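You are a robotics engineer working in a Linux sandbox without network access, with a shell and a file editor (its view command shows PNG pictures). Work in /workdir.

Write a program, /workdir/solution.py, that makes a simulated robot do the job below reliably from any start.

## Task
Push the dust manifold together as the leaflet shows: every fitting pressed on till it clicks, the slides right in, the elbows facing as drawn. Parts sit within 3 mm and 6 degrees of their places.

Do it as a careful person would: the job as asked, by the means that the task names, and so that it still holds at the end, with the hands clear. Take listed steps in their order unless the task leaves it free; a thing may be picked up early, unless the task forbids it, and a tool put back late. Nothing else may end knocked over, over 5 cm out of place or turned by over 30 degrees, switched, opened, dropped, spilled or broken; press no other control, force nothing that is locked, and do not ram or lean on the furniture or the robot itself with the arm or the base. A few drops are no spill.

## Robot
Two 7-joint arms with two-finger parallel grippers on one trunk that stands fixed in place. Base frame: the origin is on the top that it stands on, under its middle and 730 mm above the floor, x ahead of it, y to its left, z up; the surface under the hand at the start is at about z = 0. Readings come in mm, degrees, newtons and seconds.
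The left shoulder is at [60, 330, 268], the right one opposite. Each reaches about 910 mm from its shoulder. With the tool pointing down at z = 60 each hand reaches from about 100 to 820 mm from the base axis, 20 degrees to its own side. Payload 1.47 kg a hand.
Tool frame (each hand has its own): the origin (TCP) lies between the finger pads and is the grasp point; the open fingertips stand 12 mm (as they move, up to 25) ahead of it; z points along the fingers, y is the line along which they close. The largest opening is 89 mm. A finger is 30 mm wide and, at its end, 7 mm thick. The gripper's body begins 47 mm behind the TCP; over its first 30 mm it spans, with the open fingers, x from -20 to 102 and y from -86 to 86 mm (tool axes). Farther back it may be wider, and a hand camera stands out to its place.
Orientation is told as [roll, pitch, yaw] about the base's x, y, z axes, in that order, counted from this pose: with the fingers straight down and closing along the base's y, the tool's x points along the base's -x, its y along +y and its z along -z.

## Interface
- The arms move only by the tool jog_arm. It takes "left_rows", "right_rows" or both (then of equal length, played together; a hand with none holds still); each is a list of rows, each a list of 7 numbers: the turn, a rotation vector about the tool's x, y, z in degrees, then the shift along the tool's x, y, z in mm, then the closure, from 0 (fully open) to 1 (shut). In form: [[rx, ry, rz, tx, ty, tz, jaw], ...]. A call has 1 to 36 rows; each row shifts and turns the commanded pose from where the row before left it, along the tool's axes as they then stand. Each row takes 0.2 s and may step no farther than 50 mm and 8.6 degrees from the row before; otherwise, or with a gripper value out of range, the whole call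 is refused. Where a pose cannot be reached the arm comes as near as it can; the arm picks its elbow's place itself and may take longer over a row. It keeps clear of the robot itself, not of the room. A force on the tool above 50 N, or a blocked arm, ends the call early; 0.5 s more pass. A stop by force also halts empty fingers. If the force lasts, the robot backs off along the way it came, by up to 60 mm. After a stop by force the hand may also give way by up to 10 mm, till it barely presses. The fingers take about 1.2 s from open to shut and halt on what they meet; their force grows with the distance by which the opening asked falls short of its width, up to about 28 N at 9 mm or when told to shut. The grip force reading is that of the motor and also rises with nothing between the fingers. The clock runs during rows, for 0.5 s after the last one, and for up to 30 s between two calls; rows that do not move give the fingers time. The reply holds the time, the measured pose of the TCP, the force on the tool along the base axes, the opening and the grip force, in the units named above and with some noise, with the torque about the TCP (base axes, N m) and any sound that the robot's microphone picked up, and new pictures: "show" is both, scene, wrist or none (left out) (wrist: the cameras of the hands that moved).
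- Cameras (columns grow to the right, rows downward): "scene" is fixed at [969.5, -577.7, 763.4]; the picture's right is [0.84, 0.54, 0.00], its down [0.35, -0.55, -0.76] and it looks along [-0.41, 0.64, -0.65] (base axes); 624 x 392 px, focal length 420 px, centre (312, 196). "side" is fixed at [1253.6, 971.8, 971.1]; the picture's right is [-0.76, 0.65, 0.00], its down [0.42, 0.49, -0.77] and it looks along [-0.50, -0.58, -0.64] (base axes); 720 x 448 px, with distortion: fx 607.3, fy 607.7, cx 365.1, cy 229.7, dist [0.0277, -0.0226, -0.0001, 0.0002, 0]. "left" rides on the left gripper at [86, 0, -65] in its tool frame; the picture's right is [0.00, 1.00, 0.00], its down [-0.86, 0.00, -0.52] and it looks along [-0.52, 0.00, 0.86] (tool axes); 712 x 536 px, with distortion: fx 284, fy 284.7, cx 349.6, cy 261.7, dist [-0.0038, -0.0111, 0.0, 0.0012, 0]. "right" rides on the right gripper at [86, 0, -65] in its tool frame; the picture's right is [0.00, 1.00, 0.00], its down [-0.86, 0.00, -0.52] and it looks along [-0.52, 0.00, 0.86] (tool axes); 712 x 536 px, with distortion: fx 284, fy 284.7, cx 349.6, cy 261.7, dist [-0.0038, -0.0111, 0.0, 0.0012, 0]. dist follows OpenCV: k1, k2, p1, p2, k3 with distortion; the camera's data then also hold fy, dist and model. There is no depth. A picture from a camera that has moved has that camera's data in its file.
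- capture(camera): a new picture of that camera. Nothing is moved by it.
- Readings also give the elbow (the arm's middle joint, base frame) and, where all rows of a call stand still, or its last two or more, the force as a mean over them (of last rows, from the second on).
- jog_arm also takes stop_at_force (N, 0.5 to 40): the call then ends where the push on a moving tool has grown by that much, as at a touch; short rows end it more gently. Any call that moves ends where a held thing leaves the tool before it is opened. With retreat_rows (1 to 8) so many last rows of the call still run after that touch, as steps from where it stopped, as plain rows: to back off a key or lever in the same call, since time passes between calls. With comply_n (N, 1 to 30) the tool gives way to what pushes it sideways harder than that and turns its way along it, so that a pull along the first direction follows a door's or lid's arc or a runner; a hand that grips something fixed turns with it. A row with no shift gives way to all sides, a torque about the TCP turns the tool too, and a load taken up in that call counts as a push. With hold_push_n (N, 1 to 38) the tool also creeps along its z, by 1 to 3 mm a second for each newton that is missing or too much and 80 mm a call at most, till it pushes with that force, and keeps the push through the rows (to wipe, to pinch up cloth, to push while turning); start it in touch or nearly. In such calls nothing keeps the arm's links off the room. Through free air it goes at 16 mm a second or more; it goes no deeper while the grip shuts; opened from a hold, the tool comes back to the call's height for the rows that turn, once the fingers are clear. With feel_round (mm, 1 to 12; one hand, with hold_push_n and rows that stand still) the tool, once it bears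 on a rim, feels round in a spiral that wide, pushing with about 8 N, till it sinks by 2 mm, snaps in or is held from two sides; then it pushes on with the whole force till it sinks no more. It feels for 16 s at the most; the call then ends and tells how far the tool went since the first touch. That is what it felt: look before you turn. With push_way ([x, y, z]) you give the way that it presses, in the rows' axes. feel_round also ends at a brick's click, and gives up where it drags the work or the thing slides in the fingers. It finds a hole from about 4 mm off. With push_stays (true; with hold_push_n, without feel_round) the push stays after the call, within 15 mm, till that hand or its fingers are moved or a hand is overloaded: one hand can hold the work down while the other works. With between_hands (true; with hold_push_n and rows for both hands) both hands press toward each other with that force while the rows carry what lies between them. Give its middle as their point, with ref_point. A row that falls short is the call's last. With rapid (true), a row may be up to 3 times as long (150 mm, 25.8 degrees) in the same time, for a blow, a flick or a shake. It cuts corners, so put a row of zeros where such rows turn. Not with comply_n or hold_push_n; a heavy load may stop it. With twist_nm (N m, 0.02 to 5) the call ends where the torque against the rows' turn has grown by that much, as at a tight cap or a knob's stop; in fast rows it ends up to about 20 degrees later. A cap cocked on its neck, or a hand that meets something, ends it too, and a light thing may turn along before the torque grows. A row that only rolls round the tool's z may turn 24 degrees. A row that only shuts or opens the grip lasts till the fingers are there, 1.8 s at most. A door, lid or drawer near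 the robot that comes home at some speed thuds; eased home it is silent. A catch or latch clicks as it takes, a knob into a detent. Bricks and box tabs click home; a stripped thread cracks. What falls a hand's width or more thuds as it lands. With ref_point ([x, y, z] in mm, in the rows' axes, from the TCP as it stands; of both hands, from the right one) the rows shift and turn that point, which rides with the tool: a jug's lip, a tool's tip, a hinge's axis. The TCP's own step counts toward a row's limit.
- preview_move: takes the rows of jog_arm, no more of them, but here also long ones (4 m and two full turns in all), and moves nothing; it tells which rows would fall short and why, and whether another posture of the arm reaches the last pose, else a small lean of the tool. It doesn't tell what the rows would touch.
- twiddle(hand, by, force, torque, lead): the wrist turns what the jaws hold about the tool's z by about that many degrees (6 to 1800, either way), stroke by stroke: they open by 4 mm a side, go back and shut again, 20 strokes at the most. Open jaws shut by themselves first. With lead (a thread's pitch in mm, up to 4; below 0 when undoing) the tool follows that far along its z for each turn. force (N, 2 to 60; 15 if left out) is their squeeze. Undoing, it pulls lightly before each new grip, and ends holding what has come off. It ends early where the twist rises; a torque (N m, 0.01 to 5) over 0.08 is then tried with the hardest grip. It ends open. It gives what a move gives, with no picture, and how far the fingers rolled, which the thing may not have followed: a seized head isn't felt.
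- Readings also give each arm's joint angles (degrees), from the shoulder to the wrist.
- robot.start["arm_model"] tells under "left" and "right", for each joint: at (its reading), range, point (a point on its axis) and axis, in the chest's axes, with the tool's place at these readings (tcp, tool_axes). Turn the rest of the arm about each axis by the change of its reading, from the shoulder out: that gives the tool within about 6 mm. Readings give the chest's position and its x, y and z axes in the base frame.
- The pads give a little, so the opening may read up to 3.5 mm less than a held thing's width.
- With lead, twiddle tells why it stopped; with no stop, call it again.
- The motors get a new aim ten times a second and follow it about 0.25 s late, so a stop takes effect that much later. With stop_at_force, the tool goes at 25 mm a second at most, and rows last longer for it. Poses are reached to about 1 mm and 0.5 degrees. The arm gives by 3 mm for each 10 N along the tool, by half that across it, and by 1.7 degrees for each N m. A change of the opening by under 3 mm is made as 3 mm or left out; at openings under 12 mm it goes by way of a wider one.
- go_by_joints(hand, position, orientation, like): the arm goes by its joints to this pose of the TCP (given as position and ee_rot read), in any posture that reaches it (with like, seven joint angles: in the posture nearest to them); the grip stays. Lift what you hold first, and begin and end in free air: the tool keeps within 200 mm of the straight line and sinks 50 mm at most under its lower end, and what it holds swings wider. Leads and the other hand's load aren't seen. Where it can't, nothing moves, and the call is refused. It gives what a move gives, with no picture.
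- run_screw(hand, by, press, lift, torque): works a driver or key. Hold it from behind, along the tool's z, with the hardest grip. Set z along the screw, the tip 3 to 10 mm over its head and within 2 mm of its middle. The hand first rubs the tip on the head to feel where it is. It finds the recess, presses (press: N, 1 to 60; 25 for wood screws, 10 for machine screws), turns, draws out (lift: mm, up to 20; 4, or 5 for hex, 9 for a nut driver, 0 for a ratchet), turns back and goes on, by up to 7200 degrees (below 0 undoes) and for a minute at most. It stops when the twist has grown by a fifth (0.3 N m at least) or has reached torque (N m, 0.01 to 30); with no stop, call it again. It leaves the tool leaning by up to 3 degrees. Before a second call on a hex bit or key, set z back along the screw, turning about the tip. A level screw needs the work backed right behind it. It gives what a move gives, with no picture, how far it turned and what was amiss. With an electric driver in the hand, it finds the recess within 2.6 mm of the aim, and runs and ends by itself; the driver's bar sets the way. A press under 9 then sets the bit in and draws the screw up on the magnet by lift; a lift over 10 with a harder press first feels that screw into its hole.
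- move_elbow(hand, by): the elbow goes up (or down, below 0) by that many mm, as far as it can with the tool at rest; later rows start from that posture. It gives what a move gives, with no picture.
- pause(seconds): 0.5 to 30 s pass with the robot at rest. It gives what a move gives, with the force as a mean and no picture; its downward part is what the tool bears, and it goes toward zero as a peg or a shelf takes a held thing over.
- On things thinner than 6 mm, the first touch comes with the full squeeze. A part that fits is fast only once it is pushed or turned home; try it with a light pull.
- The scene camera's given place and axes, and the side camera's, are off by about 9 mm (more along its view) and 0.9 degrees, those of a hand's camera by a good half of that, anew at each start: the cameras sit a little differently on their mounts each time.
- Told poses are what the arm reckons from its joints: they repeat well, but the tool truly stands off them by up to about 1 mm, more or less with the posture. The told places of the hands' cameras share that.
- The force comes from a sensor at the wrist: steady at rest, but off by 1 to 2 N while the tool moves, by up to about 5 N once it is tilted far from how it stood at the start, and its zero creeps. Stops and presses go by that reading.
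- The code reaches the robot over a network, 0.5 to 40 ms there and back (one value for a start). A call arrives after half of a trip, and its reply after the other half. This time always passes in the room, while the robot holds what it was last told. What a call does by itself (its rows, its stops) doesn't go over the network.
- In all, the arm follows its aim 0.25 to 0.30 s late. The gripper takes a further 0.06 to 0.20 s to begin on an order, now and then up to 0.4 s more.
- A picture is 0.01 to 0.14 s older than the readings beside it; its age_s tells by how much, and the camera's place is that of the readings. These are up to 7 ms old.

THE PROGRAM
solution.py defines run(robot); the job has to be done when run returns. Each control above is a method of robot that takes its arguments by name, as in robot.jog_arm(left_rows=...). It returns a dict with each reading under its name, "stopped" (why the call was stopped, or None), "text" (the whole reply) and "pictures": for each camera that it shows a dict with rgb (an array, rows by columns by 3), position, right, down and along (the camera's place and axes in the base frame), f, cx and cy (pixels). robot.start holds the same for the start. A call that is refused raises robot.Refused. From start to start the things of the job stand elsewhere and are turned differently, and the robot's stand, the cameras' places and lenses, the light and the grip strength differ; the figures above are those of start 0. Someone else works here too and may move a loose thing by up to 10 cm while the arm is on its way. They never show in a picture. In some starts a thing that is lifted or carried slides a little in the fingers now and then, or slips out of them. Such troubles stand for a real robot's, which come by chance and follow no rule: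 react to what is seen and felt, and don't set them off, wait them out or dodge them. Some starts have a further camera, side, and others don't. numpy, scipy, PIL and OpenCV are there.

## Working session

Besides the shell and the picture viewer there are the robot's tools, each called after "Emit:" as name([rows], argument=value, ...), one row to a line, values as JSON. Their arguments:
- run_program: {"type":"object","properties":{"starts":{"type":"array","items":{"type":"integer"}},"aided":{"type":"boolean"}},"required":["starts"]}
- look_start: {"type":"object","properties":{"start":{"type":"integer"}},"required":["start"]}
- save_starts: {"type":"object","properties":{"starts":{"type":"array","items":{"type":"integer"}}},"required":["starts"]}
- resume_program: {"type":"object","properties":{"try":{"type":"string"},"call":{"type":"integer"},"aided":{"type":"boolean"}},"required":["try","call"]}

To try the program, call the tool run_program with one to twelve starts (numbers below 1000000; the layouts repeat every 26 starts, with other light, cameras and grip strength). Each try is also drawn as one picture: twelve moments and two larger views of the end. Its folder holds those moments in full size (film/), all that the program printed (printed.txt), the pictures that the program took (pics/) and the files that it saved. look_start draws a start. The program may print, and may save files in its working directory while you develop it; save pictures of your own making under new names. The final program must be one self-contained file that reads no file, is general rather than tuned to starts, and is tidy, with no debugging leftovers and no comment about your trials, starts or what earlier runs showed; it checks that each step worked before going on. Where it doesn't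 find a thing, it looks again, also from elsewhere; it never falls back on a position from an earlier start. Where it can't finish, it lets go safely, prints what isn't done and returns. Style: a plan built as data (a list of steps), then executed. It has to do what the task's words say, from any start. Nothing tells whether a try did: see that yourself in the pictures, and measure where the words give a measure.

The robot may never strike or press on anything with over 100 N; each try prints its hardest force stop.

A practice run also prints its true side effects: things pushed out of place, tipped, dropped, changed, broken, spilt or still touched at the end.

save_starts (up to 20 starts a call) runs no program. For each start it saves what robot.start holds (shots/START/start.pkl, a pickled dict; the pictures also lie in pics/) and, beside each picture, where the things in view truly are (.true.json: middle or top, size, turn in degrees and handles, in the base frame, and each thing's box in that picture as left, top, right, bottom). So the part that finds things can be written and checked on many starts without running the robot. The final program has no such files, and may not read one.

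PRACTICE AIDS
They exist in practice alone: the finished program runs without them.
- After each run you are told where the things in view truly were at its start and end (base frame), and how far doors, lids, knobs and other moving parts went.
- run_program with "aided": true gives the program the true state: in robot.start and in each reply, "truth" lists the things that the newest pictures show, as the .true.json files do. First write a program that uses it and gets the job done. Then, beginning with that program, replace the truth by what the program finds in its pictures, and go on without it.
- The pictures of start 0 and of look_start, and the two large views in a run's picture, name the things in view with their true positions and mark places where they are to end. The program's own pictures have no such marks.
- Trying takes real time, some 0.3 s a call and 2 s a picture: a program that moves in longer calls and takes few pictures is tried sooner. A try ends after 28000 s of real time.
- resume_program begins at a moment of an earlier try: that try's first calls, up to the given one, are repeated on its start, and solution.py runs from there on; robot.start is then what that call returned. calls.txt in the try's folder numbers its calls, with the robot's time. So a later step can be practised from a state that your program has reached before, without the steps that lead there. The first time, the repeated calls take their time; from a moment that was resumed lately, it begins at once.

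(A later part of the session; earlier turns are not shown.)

```bash
cd /workdir && cat build.sh && cat src/e_arm.py
```

```text
#!/bin/sh
cd /workdir
if [ "$1" = final ]; then cat src/*.py > solution.py; else cat src/*.py dev_head.py $@ > solution.py; fi
python -c "import ast;ast.parse(open('solution.py').read())" && wc -l solution.py


# ---------------------------------------------------------------- moving the arms

class Halt(Exception):
    """What was under way cannot go on as planned."""


# A picture that shows nothing of what is sought can also leave a fit without a solution.
SETBACKS = Halt, ValueError, LookupError


# The gap that is kept in free air and from a parked arm, and the second to fourth joints of a raised arm.
MARGIN, ROOMY, RAISED = 22.0, 55.0, (-10, 0, 42)


def travel(a, b):
    """How far apart postures are, with the joints near the shoulder counting most."""
    return np.linalg.norm((a - b) * [1, 1, .8, .8, .5, .5, .3], axis=-1)


class Way:
    """The search for an arm's way to a posture. A tree grows from either end; its branches are chains of postures."""

    def __init__(self, arm, goal):
        self.arm, self.linkage, self.ends = arm, arm.linkage, np.stack([arm.posture, goal])
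        self.gaps = partial(arm.clearance, hand=arm.hand_balls(), others=arm.other.balls())
        self.end_gaps, self.trees = self.gaps(self.ends), [[[end]] for end in self.ends]

    def clear(self, postures):
        wanted = (self.end_gaps - 2 + .8 * travel(postures[:, None], self.ends)).min(1)
        return self.gaps(postures) > np.minimum(wanted, MARGIN)

    def single(self, steps):
        """Whether a move by joints goes straight through these postures: the tool keeps near the chord and hardly under
        its lower end, and the wrist stays above that end or sinks little more than the tool does."""
        tools, joints, _ = self.linkage.forward(steps)
        places, wrist, lower = tools[:, :3, 3], joints[:, 5, 2], tools[[0, -1], 2, 3].min()
        bulge = np.linalg.norm(places - np.linspace(places[0], places[-1], len(places)), axis=1).max()
        return bulge < 130 and places[:, 2].min() > lower - 30 and wrist.min() > lower + min(65, wrist[0] - places[0, 2] - 45)

    def join(self, a, b):
        """The hops of a straight join; None if it isn't clear."""
        steps = np.linspace(a, b, 3 + int(travel(a, b) / 1.5))
        if not self.clear(steps[::5]).all():
            return None
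        if self.single(steps):
            return [b] if self.clear(steps).all() else None
        halfway = self.linkage.definite((a + b) / 2) if travel(a, b) > 30 else (a + b) / 2
        return (first := self.join(a, halfway)) and (second := self.join(halfway, b)) and first + second

    def tips(self):
        return [np.array([branch[-1] for branch in tree]) for tree in self.trees]

    def grow(self, which, aims, reach):
        """Lets a tree grow toward each aim from its nearest tip, as far as that is clear."""
        tips, aims = self.tips()[which], np.clip(aims, *self.linkage.bounds)
        nearest = travel(aims[:, None], tips).argmin(1)
        share = reach / np.maximum(travel(aims, tips[nearest]), reach)[:, None]
        aims = self.linkage.definite(tips[nearest] + (aims - tips[nearest]) * share)
        lines = np.linspace(tips[nearest], aims, 2 + int(travel(aims, tips[nearest]).max() / 3), axis=1)[:, 1:]
        free = np.logical_and.accumulate(self.clear(lines.reshape(-1, 7)).reshape(len(aims), -1), 1)
        free &= (self.linkage.definite(lines) == lines).all(-1)
        self.trees[which] += [self.trees[which][i] + [line[good][-1]] for i, line, good in zip(nearest, lines, free) if good.any()]

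    def lifted(self, posture):
        """The posture with the tool higher by various amounts, and with the arm more or less raised."""
        tools = shifted(self.linkage.forward(posture)[0], np.array([40, 80, 130, 200])[:, None] * Z)
        raised = np.array([posture[0], *RAISED, *posture[4:]])
        return np.vstack([self.linkage.solve(tools, np.tile(posture, (4, 1)))[0], (posture + raised) / 2, raised])

    def straightened(self, chain):
        """The hops along a chain of postures, leaving out those that can be passed by."""
        if len(chain) == 1:
            return []
        shortcuts = ((i, hops) for i in range(len(chain) - 1, 0, -1) if (hops := self.join(chain[0], chain[i])))
        i, hops = next(shortcuts, (1, [chain[1]]))
        return hops + self.straightened(chain[i:])

    def find(self):
        """The hops of a clear way: straight, or back along the trail, or with the tool lifted, or else by chance detours."""
        if direct := self.join(*self.ends):
            return direct
        for posture in self.arm.trail[::-1]:
            self.grow(0, posture[None], 200)
        chance, tried = np.random.default_rng(0), set()
        for detours, which in product(range(60), (0, 1)):
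            scatter = chance.normal(0, (1, 1, 1, 1, 2, 2, 2), (40, 7)) * chance.uniform(0, 40, (40, 1))
            aims = chance.choice(np.vstack(self.tips()), 40) + scatter if detours else self.lifted(self.ends[which])
            self.grow(which, aims, 24 if detours else 200)
            out, back = self.tips()
            lengths = travel(out[:, None], back)
            if not detours:
                lengths += travel(out, self.ends[0])[:, None] + travel(back, self.ends[1])
            pairs = (pair for pair in zip(*np.unravel_index(np.argsort(lengths, None), lengths.shape)) if pair not in tried)
            for a, b in islice(pairs, 3 if detours else 40 * which):
                tried.add((a, b))
                if self.join(out[a], back[b]):
                    return self.straightened(self.trees[0][a] + self.trees[1][b][::-1])
        raise Halt(f"the {self.arm.side} arm finds no clear way")


class Rig:
    """The robot, its latest readings and what it has to keep clear of."""

    def __init__(self, robot):
        self.robot, self.reading, self.clicks = robot, robot.start, 0
        self.obstacles, self.room = Obstacles([]), Room()
        self.arms = [Arm(self, "left"), Arm(self, "right")]

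    @property
    def leaning(self):
        return "leant on" in self.reading["text"]

    def look(self, camera):
        picture = self.robot.capture(camera=camera.name)["pictures"][camera.name]
        return View(picture, camera, np.vstack([mast_balls()] + [arm.outline() for arm in self.arms]))

    def call(self, control, **arguments):
        try:
            self.reading = getattr(self.robot, control)(**arguments)
        except self.robot.Refused as refusal:
            raise Halt(f"{control} was refused: {refusal}") from None
        self.clicks += any(sound in str(self.reading.get("heard")) for sound in ("snap", "click"))
        return self.reading["stopped"]


class Arm:
    """One arm. Its load is what it carries, as balls in the tool's frame; its claim is room that it is about to need,
    and its trail holds the postures by which it came."""

    def __init__(self, rig, side):
        self.rig, self.side = rig, side
        chest = pose(rig.reading["chest position"], np.transpose(rig.reading["chest axes"]))
        self.linkage = Linkage(rig.reading["arm_model"][side], chest)
        self.aim, self.jaw = self.tool, 0.0
        self.load, self.claim = NO_BALLS, NO_BALLS
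        self.camera = Camera(side)
        self.trail, self.parked = [], False

    def read(self, name):
        return np.array(self.rig.reading[f"{self.side}_{name}"], float)

    @property
    def tool(self):
        return pose(self.read("position"), Rotation.from_euler("xyz", self.read("ee_rot"), True).as_matrix() @ TOOL_DOWN)

    @property
    def posture(self):
        return self.read("joint angles")

    @property
    def opening(self):
        return float(np.clip(self.read("opening"), 0, WIDEST))

    @property
    def force(self):
        return self.read("wrist_force")

    @property
    def other(self):
        return next(arm for arm in self.rig.arms if arm is not self)

    def hand_balls(self):
        return np.vstack([rough_gripper_balls(self.opening), self.load])

    def moving_balls(self, postures):
        tools, links = self.linkage.balls(postures)
        return np.concatenate([links, carry_balls(tools, self.hand_balls())], -2)

    def balls(self, posture=None):
        return np.vstack([self.linkage.column, self.moving_balls(self.posture if posture is None else posture), self.claim])

    def outline(self):
        """The arm as it stands, in balls fine enough to tell what it hides."""
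        links = self.linkage.balls(self.posture)[1]
        return np.vstack([self.linkage.column, links, carry_balls(self.tool, gripper_balls(self.opening))])

    def clearance(self, postures, hand, others=None, touching=False):
        """The least gap in each posture between the arm, with these balls as its hand, and everything else.

        With touching, the hand need only keep clear of the robot.
        """
        tools, links = self.linkage.balls(postures)
        hand = carry_balls(tools, hand)
        moving = np.concatenate([links, hand], 1)
        fixed = np.vstack([mast_balls(), self.other.linkage.column if others is None else others])
        apart = np.linalg.norm(hand[:, :, None, :3] - links[:, None, 9:17, :3], axis=-1)
        return np.min([4 * self.rig.obstacles.gap(links[:, 1:3]), self.rig.obstacles.gap((links if touching else moving)[:, 3:]),
                       self.rig.room.gap(moving[:, 3:]), gap_between(moving, fixed),
                       gap_between(np.concatenate([links[:, -5:], hand], 1), self.linkage.column),
                       (apart - hand[:, :, None, 3] - links[:, None, 9:17, 3]).min((1, 2))], 0)

    def postures_for(self, targets, hand, others=None, least=4.0, tries=6, touching=False):
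        """For each target the least strained clear posture and its cost, which is infinite if there is none."""
        guesses = self.linkage.guesses(targets, tries)
        guesses[:, 0, :6] = self.posture[:6]
        postures, reached = self.linkage.solve(np.repeat(targets, tries, 0), guesses.reshape(-1, 7))
        costs = np.full(len(postures), np.inf)
        if reached.any():
            gaps = self.clearance(postures[reached], hand, others, touching)
            costs[reached] = np.where(gaps < least, np.inf, self.linkage.strain(postures[reached]) - gaps / 30 + 1)
        costs = (costs + travel(postures, self.posture) / 250).reshape(-1, tries)
        best = np.arange(len(targets)), costs.argmin(1)
        return postures.reshape(-1, tries, 7)[best], costs[best]

    def go(self, target, posture=None):
        """Goes through free air to a pose of the tool."""
        if posture is None:
            (posture,), (cost,) = self.postures_for(target[None], self.hand_balls(), self.other.balls(), tries=16)
            if cost == np.inf:
                raise Halt(f"the {self.side} arm has no posture for its goal")
        if abs(posture - self.posture).max() < .3:
            return
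        self.parked = False
        if self.other.parked:
            self.other.park(*np.linspace(self.posture, posture, 5)[1:])
        self.trail = [self.posture] + Way(self, posture).find()[:-1]
        for hop in self.trail[1:]:
            self.hop(self.linkage.forward(hop)[0], hop)
        self.hop(target, posture)

    def hop(self, tool, posture, splits=2):
        """One move by joints; where the robot refuses it, it is made in halves."""
        angles = Rotation.from_matrix(tool[:3, :3] @ TOOL_DOWN).as_euler("xyz", True)
        try:
            stopped = self.rig.call("go_by_joints", hand=self.side, position=tool[:3, 3].tolist(),
                                    orientation=angles.tolist(), like=posture.tolist())
        except Halt:
            if not splits:
                raise
            halfway = self.linkage.definite((self.posture + posture) / 2)
            self.hop(self.linkage.forward(halfway)[0], halfway, splits - 1)
            return self.hop(tool, posture, splits - 1)
        self.aim = self.tool if stopped else tool
        if np.linalg.norm(self.tool[:3, 3] - tool[:3, 3]) > 8:
            raise Halt(f"the {self.side} arm fell short: {stopped}")

    def go_to_posture(self, posture):
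        self.go(self.linkage.forward(posture)[0], posture)

    def confine(self):
        """Bounds the first joint to what the shoulder can swing through without meeting anything."""
        for end, sign in enumerate((-1, 1)):
            swings = np.arange(0, self.linkage.limits[end, 0] - self.posture[0] + sign / 2, sign)
            postures = self.posture + swings[:, None] * np.eye(7)[0]
            gaps = self.rig.obstacles.gap(self.linkage.balls(postures)[1][:, :1])
            free = np.append(gaps > min(gaps[0] - .5, 4), False)
            self.linkage.bounds[end, 0] = postures[free.argmin() - 1, 0]

    def rests(self):
        """The raised postures that the arm can take, the nearest first; or else its posture."""
        swings = np.clip([self.posture[0], *range(-140, 81, 20)], -140, 80).clip(*self.linkage.bounds[:, 0] + [2, -2])
        rests = np.array([(swung, *RAISED, 0, 100, self.posture[6])
                          for swung in sorted(set(swings), key=lambda swung: abs(swung - self.posture[0]))])
        free = self.clearance(rests, self.hand_balls()) > MARGIN
        return rests[free] if free.any() else self.posture[None]

    def leeway(self, postures):
        """For each posture, how far the other arm can keep from this one when it is parked."""
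        balls, gaps = self.moving_balls(postures), np.full(len(postures), -np.inf)
        for rest in self.other.moving_balls(self.other.rests()):
            if (tight := gaps < ROOMY).any():
                gaps[tight] = np.maximum(gaps[tight], gap_between(balls[tight], rest))
        return gaps

    def park(self, *postures):
        """Raises the arm out of the way, clear of the other arm as it stands and in these postures."""
        needed = np.vstack([self.other.balls(posture) for posture in (self.other.posture, *postures)])
        rests = self.rests()
        gaps = np.minimum(gap_between(self.moving_balls(rests), needed), ROOMY)
        if self.parked and gap_between(self.moving_balls(self.posture), needed) > .7 * gaps.max():
            return
        for rest in rests[np.argsort(np.arange(len(rests)) / 2 - gaps)[:5]]:
            with suppress(Halt):
                self.go_to_posture(rest)
                self.parked = True
                return

    def jog(self, rows, **options):
        return self.rig.call("jog_arm", **{f"{self.side}_rows": [[*map(float, row), self.jaw] for row in rows]}, **options)

    def move(self, target, step=14.0, **options):
        """Goes straight to a pose of the tool; tells why it stopped early, if it did."""
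        change = inverse(self.aim) @ target
        rotvec, shift = rotvec_of(change[:3, :3]), change[:3, 3]
        count = int(np.clip(np.ceil(max(np.linalg.norm(shift) / step, np.linalg.norm(rotvec) / 5)), 1, 36))
        rows = [[*rotvec / count, *turn(-rotvec * i / count) @ shift / count] for i in range(count)]
        stopped = self.jog(rows, **options)
        self.aim = self.tool if stopped or "comply_n" in options else target
        return stopped

    def follow(self, tools, force, step=3.0):
        """Goes through poses of the tool, making up at each for the arm's sag and friction; tells whether it met the force."""
        return any(self.move(tool @ inverse(self.tool) @ self.aim, step=step, stop_at_force=force) or self.rig.leaning
                   for tool in tools)

    def retreat(self, target):
        """Goes straight to a pose, on through light touches, and stops only where it is held back again and again."""
        return any(not self.move(target, step=5, stop_at_force=8) for _ in range(3))

    def ease(self, way, goal, force, zero, step):
        """Pushes along a direction step by step, yielding sideways, up to a click, so much force or the goal pose."""
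        for _ in range(60):
            load = self.force - zero
            against = -load @ way
            if self.rig.clicks or against > force or (goal - self.tool)[:3, 3] @ way < 0:
                break
            aside = load + against * way
            onward = np.clip(.3 * (force + 3 - against - np.linalg.norm(aside)), .5, step)
            self.move(shifted(self.aim, np.clip(.3 * aside, -1.5, 1.5) + onward * way), step=1.7)
        self.move(self.tool)

    def feel_along(self, shift, force, step=1.5):
        """Shifts the tool slowly until it meets so much force; tells whether it did."""
        return bool(self.move(shifted(self.aim, shift), step=step, stop_at_force=force))

    def open_to(self, opening):
        jaw = 1 - float(np.clip(opening, 0, WIDEST)) / WIDEST
        if jaw != self.jaw:
            self.jaw = jaw
            self.jog([np.zeros(6)])

    def press(self, way, force, **options):
        """Pushes along a direction with the tool otherwise at rest."""
        stopped = self.jog(np.zeros((5, 6)), hold_push_n=force, push_way=(self.tool[:3, :3].T @ way).tolist(), **options)
        self.aim = self.tool
        return stopped

    def look(self):
        return self.rig.look(self.camera)

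    def look_round(self):
        """Pictures all round from where the hand is, with only its wrist turning."""
        views = []
        for roll in sorted((-120, 0, 120), reverse=bool(self.posture[6] > 0)):
            with suppress(Halt):
                self.go_to_posture(np.append(self.posture[:6], roll))
                views.append(self.look())
        return views

    def look_at(self, target, directions, distance):
        return self.look() if self.aim_at(target, directions, distance) else None

    def aim_at(self, target, directions, distance):
        """Points the camera at a point along one of the directions, the first if it can; tells whether it got there."""
        gaze = HAND_CAMERA[:3, :3] @ unit([0, -.3, 1])
        rolls = np.arange(0, 360, 30)[:, None]
        rotations = np.vstack([turn(rolls * unit(d)) @ swing(gaze, unit(d)) for d in directions])
        tools = pose(target - rotations @ (distance * gaze + HAND_CAMERA[:3, 3]), rotations)
        postures, costs = self.postures_for(tools, self.hand_balls(), self.other.balls(), least=MARGIN, tries=4)
        costs += np.arange(len(tools)) // len(rolls) * .4 + travel(postures, self.posture) / 120
        for i in np.argsort(costs)[:3]:
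            if costs[i] < np.inf:
                with suppress(Halt):
                    self.go(tools[i], postures[i])
                    return True
        return False
```

```bash
cd /workdir; cat dev_head.py; cat ov.sh; cat mock.py | head -60
```

```text
# ================= development tracing (not part of the final program)
import builtins, pickle, time, traceback
_f = open("log.txt", "w"); _p = open("states.pkl", "wb"); _G = dict(depth=0, pics=0, calls=0, truth={}, bench=None, fits=[], stack=[], fitter=None)
def print(*a): builtins.print(*a, file=_f, flush=True)
def note(*a): print('  ' * _G['depth'], *a)
np.set_printoptions(precision=1, suppress=True, linewidth=200)
_call = Rig.call
CAP = 3000
class Overtime(BaseException): pass
def _logged(self, control, **k):
    if self.reading['t'] > CAP: raise Overtime()
    try:
        r = _call(self, control, **k)
    except Halt as e:
        note('REFUSED', control, e, np.round(k.get('like', 0))); raise
    _G['calls'] += 1
    R = self.reading; side = k.get('hand') or ('left' if 'left_rows' in k else 'right')
    extra = [l for l in R['text'].split('\n') if not l.startswith(('left_', 'right_', 'chest', 't:', 'left joints', 'right joints'))]
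    note('. #%d %.0fs' % (_G['calls'], R['t']), control[:3], side[0], R[side + '_position'], 'F', R[side + '_wrist_force'], 'w', R[side + '_opening'], ' '.join('%s=%s' % (a[:4], b) for a, b in k.items() if a in ('stop_at_force', 'hold_push_n', 'feel_round', 'comply_n')),
          ('dq %.0f' % (dq := abs(np.array(k['like']) - R[side + '_joint angles']).max()) + (' like %s got %s' % (np.round(k['like']), np.round(R[side + '_joint angles'])) if dq > 20 or k['like'][1] < -35 else '')) if 'like' in k else '', ('STOP ' + str(r)) if r else '', *extra)
    return r
Rig.call = _logged
def _state():
    b = _G['bench']; f = _G['fitter']
    return dict(poses={t.name: t.pose for t in [b.chamber, b.leaflet, *b.pegs, *b.parts.values()]}, boards=[x.pose for x in b.boards], fitted={p.name: p.sits for p in b.parts.values() if p.fitted},
                cams={a.side: (a.camera.mount, a.camera.cast) for a in b.rig.arms}, arms={a.side: (a.aim, a.jaw, a.parked) for a in b.rig.arms}, reading={k: v for k, v in b.rig.reading.items() if k not in ('pictures', 'truth')},
                stack=list(_G['stack']), calls=_G['calls'], part=f.part.name if f else _G.get('sought'), grasp=f and f.grasp, holder=f and f.holder and f.holder.side)
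def _look(rig, cam):
    r = rig.robot.capture(camera=cam.name); _G['calls'] += 1; _G['pics'] += 1
    for t in r.get('truth', []): _G['truth'][t['name']] = t
    pic = r['pictures'][cam.name]
    pickle.dump(dict(_state(), kind='pic', n=_G['pics'], side=cam.name, pic={k: v for k, v in pic.items() if k != 'rgb'}, truth=r.get('truth')), _p); _p.flush()
    note('. #%d PIC %d %s' % (_G['calls'], _G['pics'], cam.name))
    return View(pic, cam, np.vstack([mast_balls()] + [arm.outline() for arm in rig.arms]))
Rig.look = _look
def _tname(p):
    return {'cap': 'green blanking cap', 'adaptor': 'vacuum hose adaptor', 'gate': p.colour + ' blast gate', 'slide': p.colour + ' gate slide', 'riser': p.name + ' pipe', 'elbow': p.name.replace('elbow', 'pipe elbow')}[p.kind]
def _vs(p):
    t = _G['truth'].get(_tname(p))
    if not t or p.pose is None: return ''
    return 'err %s tilt %.1f/%s yaw %.1f/%s' % (p.middle - t['centre'], angle_between(p.pose[:3, 2], Z), t['tilt'], azimuth_of(p.pose[:3, 0]), t['yaw'])
_best_fits = best_fits
def best_fits(*a):
    r = _best_fits(*a); _G['fits'].append(r[0][0] if r else 0); return r
_shade = slot_shade
def slot_shade(*a):
    r = _shade(*a); r[0] > 4 and _G['fits'].append(round(r[0]) + min(r[1], .99)); return r
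def _trace(cls, name, after=None):
    fn = getattr(cls, name)
    def w(self, *a, **k):
        if cls is Fitter: _G['fitter'] = self
        if name == 'confirm': _G['fitter'] = None; _G['sought'] = a[0].name
        if cls is Job: _G['bench'] = self.bench
        label = name + ''.join(' ' + str(getattr(x, 'part', '') or getattr(x, 'name', '')) for x in a[:1])
        if name == 'fit' and cls is Job: pickle.dump(dict(_state(), kind='step', step=a[0].part), _p); _p.flush()
        note('>', label); _G['depth'] += 1; _G['stack'].append(name); n = len(_G['fits']); t = time.process_time()
        old = getattr(self, 'grasp', None)
        try:
            r = fn(self, *a, **k)
            note('<', name, ' '.join('%.2f' % x for x in _G['fits'][n:][-8:]) if after else '', after(self, a, r, old) if after else '', 'cpu %.0f' % (time.process_time() - t) if time.process_time() - t > 3 else '') if after or time.process_time() - t > 3 else None
            return r
        except Halt as e:
            if not getattr(e, 'told', 0): note('!! HALT', name, e, ' '.join('%.2f' % x for x in _G['fits'][n:][-8:])); e.told = 1
            raise
        except Exception as e:
            if not getattr(e, 'told', 0): note('!! HALT BUG', name, repr(e), traceback.format_exc()[-900:]); e.told = 1
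            raise
        finally: _G['depth'] -= 1; _G['stack'].pop()
    setattr(cls, name, w)
def _delta(a, b):
    c = inverse(a) @ b; return '%s %s' % (c[:3, 3], rotvec_of(c[:3, :3]))
_trace(Job, 'survey', lambda s, a, r, o: ''.join('\n      %s %s' % (p.name, 'MISSING' if p.pose is None else _vs(p)) for p in s.bench.parts.values()))
_trace(Job, 'fit'); _trace(Job, 'stand_clear')
_trace(Bench, 'confirm', lambda s, a, r, o: '%s %s' % (bool(r), _vs(a[0]))); _trace(Bench, 'find_slot', lambda s, a, r, o: '%s %s' % (r, _vs(a[0]))); _trace(Bench, 'tour')
_trace(Planner, 'next_move', lambda s, a, m, o: ('%.1f ' % m.cost + ('' if m.seats else 'REST ') + ' '.join('%s%.0f/%.0f' % (h.arm.side[0], s.grips.widths[h.grip], angle_between(h.tool[:3, 2], -Z)) for h in m.holds)) if m else 'NONE')
for _n in 'pick_up hand_over set_down seat press_on slide_in press_home push_on let_go make_room'.split(): _trace(Fitter, _n)
_trace(Fitter, 'sighting', lambda s, a, r, o: _delta(a[1], r))
_trace(Fitter, 'check_grasp', lambda s, a, r, o: _delta(o, s.grasp) + ' ' + _vs(s.held))
_trace(Bench, 'manifold_in', lambda s, a, r, o: 'seat %s tilt %.1f' % ((s.seat_of(a[1], r) - s.seat_of(a[1]))[:3, 3], angle_between(r.pose[:3, 2], Z)))
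_trace(Fitter, 'inspect', lambda s, a, r, o: '%.1f mm %.1f deg %s ' % (np.linalg.norm(r[0]), r[1], r[0]) + _vs(s.part))
_trace(Fitter, 'call_helper', lambda s, a, r, o: r and 'angle %.0f' % angle_between(carry(r.tool, HAND_CAMERA[:3, 3]) - s.held.middle, carry(s.holder.tool, HAND_CAMERA[:3, 3]) - s.held.middle))
_run = run
RESUME = None
def run(robot):
    t = time.time()
    try:
        pickle.dump(dict(kind='start', start={k: v for k, v in robot.start.items() if k != 'pictures'}), _p)
        for x in robot.start.get('truth', []): _G['truth'][x['name']] = x
        _run(robot)
    except BaseException:
        print(traceback.format_exc()); builtins.print('CRASH', traceback.format_exc()[-300:])
    print('real %.0f cpu %.0f calls %d pics %d' % (time.time() - t, time.process_time(), _G['calls'], _G['pics']))
#!/bin/sh
# overview of a run: only what went amiss
for d in /workdir/runs/$1*; do echo "== $(basename $d)"; python - "$d" <<'P'
import sys,re
cur=None; out=[]
for i,l in enumerate(open(sys.argv[1]+'/log.txt'),1):
    s=l.strip()
    if s.startswith('> fit '): cur=s[6:]; out.append([i,cur,[]]); continue
    if not out:
        if 'MISSING' in s or 'HALT' in s: print('  survey:',s[:90])
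        m=re.match(r'(\w+ ?\w*) err \[(.*?)\]',s)
        if m and max(abs(float(x)) for x in m.group(2).split())>4: print('  survey:',s[:70])
        continue
    e=out[-1][2]
    if 'HALT' in s: e.append('%d HALT %s'%(i,re.sub(r' -?\d\.\d\d| nan','',s[8:])[:75]))
    elif s.startswith('< next_move'):
        t=re.sub(r' ?cpu.*','',s[12:].strip()); e.append(t)
    elif s.startswith(('> press_home','> push_on','> make_room','> tour')): e.append(s[2:])
    elif re.search(r' dq ([4-9]\d|1\d\d)',s) and 'STOP' not in s: e.append('%d DQ'%i)
    elif 'leant on' in s: e.append('%d LEAN'%i)
    elif 'feel=' in s: e.append('feel')
    elif s.startswith('< confirm') and 'False' in s: e.append('%d unconfirmed'%i)
    elif s.startswith('< inspect'):
        m=re.search(r'([\d.]+|inf) mm ([\d.]+|inf) deg',s)
        if float(m.group(1))>1.8 or float(m.group(2))>2.5: e.append('%d insp %s/%s'%(i,*m.groups()))
    elif re.search('STOP.*(50 N|above|blocked|exceed)',s): e.append('%d BIGFORCE'%i)
    elif s.startswith(('Not done','real','Traceback','The mani')): out.append([i,s[:110],['']])
for i,c,e in out:
    if len(e)>1 or (e and (e[0]=='' or not re.match(r'[0-6]\.\d [lr]\S+ [lr]\S+$',e[0]))): print(' ',i,c,'|',' ; '.join(e)[:int(sys.argv[2]) if len(sys.argv)>2 else 420])
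P
done
# the whole plan on an ideal robot, from the state after a run's survey: mock.py [-v] run...
from dev import *
import sys,traceback
V='-v' in sys.argv
class Refused(Exception): pass
class Fake:
    Refused=Refused
    def __init__(s,reading,model):
        s.r=dict(reading,arm_model=model,text='',stopped=None,heard=None); s.start=s.r; s.K=links_of(s.r); s.calls=0; s.width={'left':0,'right':0}
        for h in s.K: s.put(h,np.array(s.r[h+'_joint angles']))
    def put(s,h,q):
        T=s.K[h].forward(q)[0]; s.r=dict(s.r); s.r[h+'_joint angles']=q; s.r[h+'_position']=T[:3,3]; s.r[h+'_ee_rot']=Rotation.from_matrix(T[:3,:3]@TOOL_DOWN).as_euler('xyz',True); s.r[h+'_wrist_force']=np.zeros(3)
    def go_by_joints(s,hand,position,orientation,like):
        s.calls+=1; T=pose(position,Rotation.from_euler('xyz',orientation,True).as_matrix()@TOOL_DOWN); s.put(hand,s.K[hand].solve(T[None],np.array([like]))[0][0]); return s.r
    def jog_arm(s,left_rows=None,right_rows=None,**k):
        s.calls+=1; h='left' if left_rows else 'right'; q=np.array(s.r[h+'_joint angles']); T=s.K[h].forward(q)[0]
        for row in left_rows or right_rows: T=T@pose(row[3:6],turn(row[:3]))
        s.put(h,s.K[h].solve(T[None],q[None],30)[0][0]); s.r[h+'_opening']=(1-row[6])*89 if row[6]<1 else s.width[h]; return s.r
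Rig.look=lambda s,c: 1
Bench.balanced=lambda s,v:[x for x in v if x]
def confirm(s,part):
    ahead = azimuth_of(part.middle - s.nearest_arms(part.middle)[0].linkage.shoulder); v=s.look_closely(part.middle,[ahead-55,ahead+55])
    if len(v)<2: say('views',len(v))
    return v
Bench.confirm=confirm; Bench.find_slot=lambda s,g,v:True
Bench.find_parts=lambda *a,**k:[]
Fitter.sighting=lambda s,a,e:e
_take=Fitter.take
def take(s,hold): s.rig.robot.width[hold.arm.side]=s.grips.widths[hold.grip]; return _take(s,hold)
Fitter.take=take
def check(s,*h):
    if h and not h[0]: say('NOHELPER')
    s.holder.load=balls_at(14*np.unique(np.round(carry(s.grasp,s.part.shape.cloud)/14),axis=0),11); return spun_like(s.held,s.bench.seat_of(s.part))
Fitter.check_grasp=check
def put(s,helper): s.holder.move(s.check_grasp(helper)@inverse(s.grasp)); s.rig.clicks=1; return s.holder.aim
Fitter.press_on=Fitter.slide_in=put
def finish(s,v):
    s.rig.obstacles=s.bench.obstacles(but=s.part)
    if not s.planner.presses(): say('NOPRESS')
    return s.is_started()
Fitter.finish=finish
def fa(s,shift,force,step=0): s.move(shifted(s.aim,shift*8/26)); return True
Arm.feel_along=fa
_nm=Planner.next_move
def nm(s):
    t=time.time(); m=_nm(s); say((('%.1f '%m.cost+('' if m.seats else 'REST ')+' '.join('%s%.0f/%.0f'%(h.arm.side[0],s.grips.widths[h.grip],angle_between(h.tool[:3,2],-Z)) for h in m.holds)) if m else 'NONE'),quiet=bool(m and m.seats and len(m.holds)==2 and m.cost<7)); return m
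Planner.next_move=nm
_mr=Fitter.make_room
def mr(s): r=_mr(s); say('room',r); return r
Fitter.make_room=mr
_lg=Fitter.let_go
def lg(s): say('HALT',s.trouble,[f.name for f in traceback.extract_tb(sys.exc_info()[2])][1:3]); return _lg(s)
Fitter.let_go=lg
OUT=[]
def parts_of(a,q,others):
    tools,links=a.linkage.balls(q[None]); hand=carry_balls(tools,a.hand_balls()); mv=np.concatenate([links,hand],1)
    ap=np.linalg.norm(hand[:,:,None,:3]-links[:,None,9:17,:3],axis=-1)
    return dict(sh=a.rig.obstacles.gap(links[:,:3]),lk=a.rig.obstacles.gap(links[:,3:]),hd=a.rig.obstacles.gap(hand),room=a.rig.room.gap(mv[:,3:]),mast=gap_between(mv,mast_balls()),oth=gap_between(mv,others),col=gap_between(np.concatenate([links[:,-5:],hand],1),a.linkage.column),slf=(ap-hand[:,:,None,3]-links[:,None,9:17,3]).min((1,2)))
_find=Way.find; 
def _way(s,goal): return _find(Way(s,goal))
```

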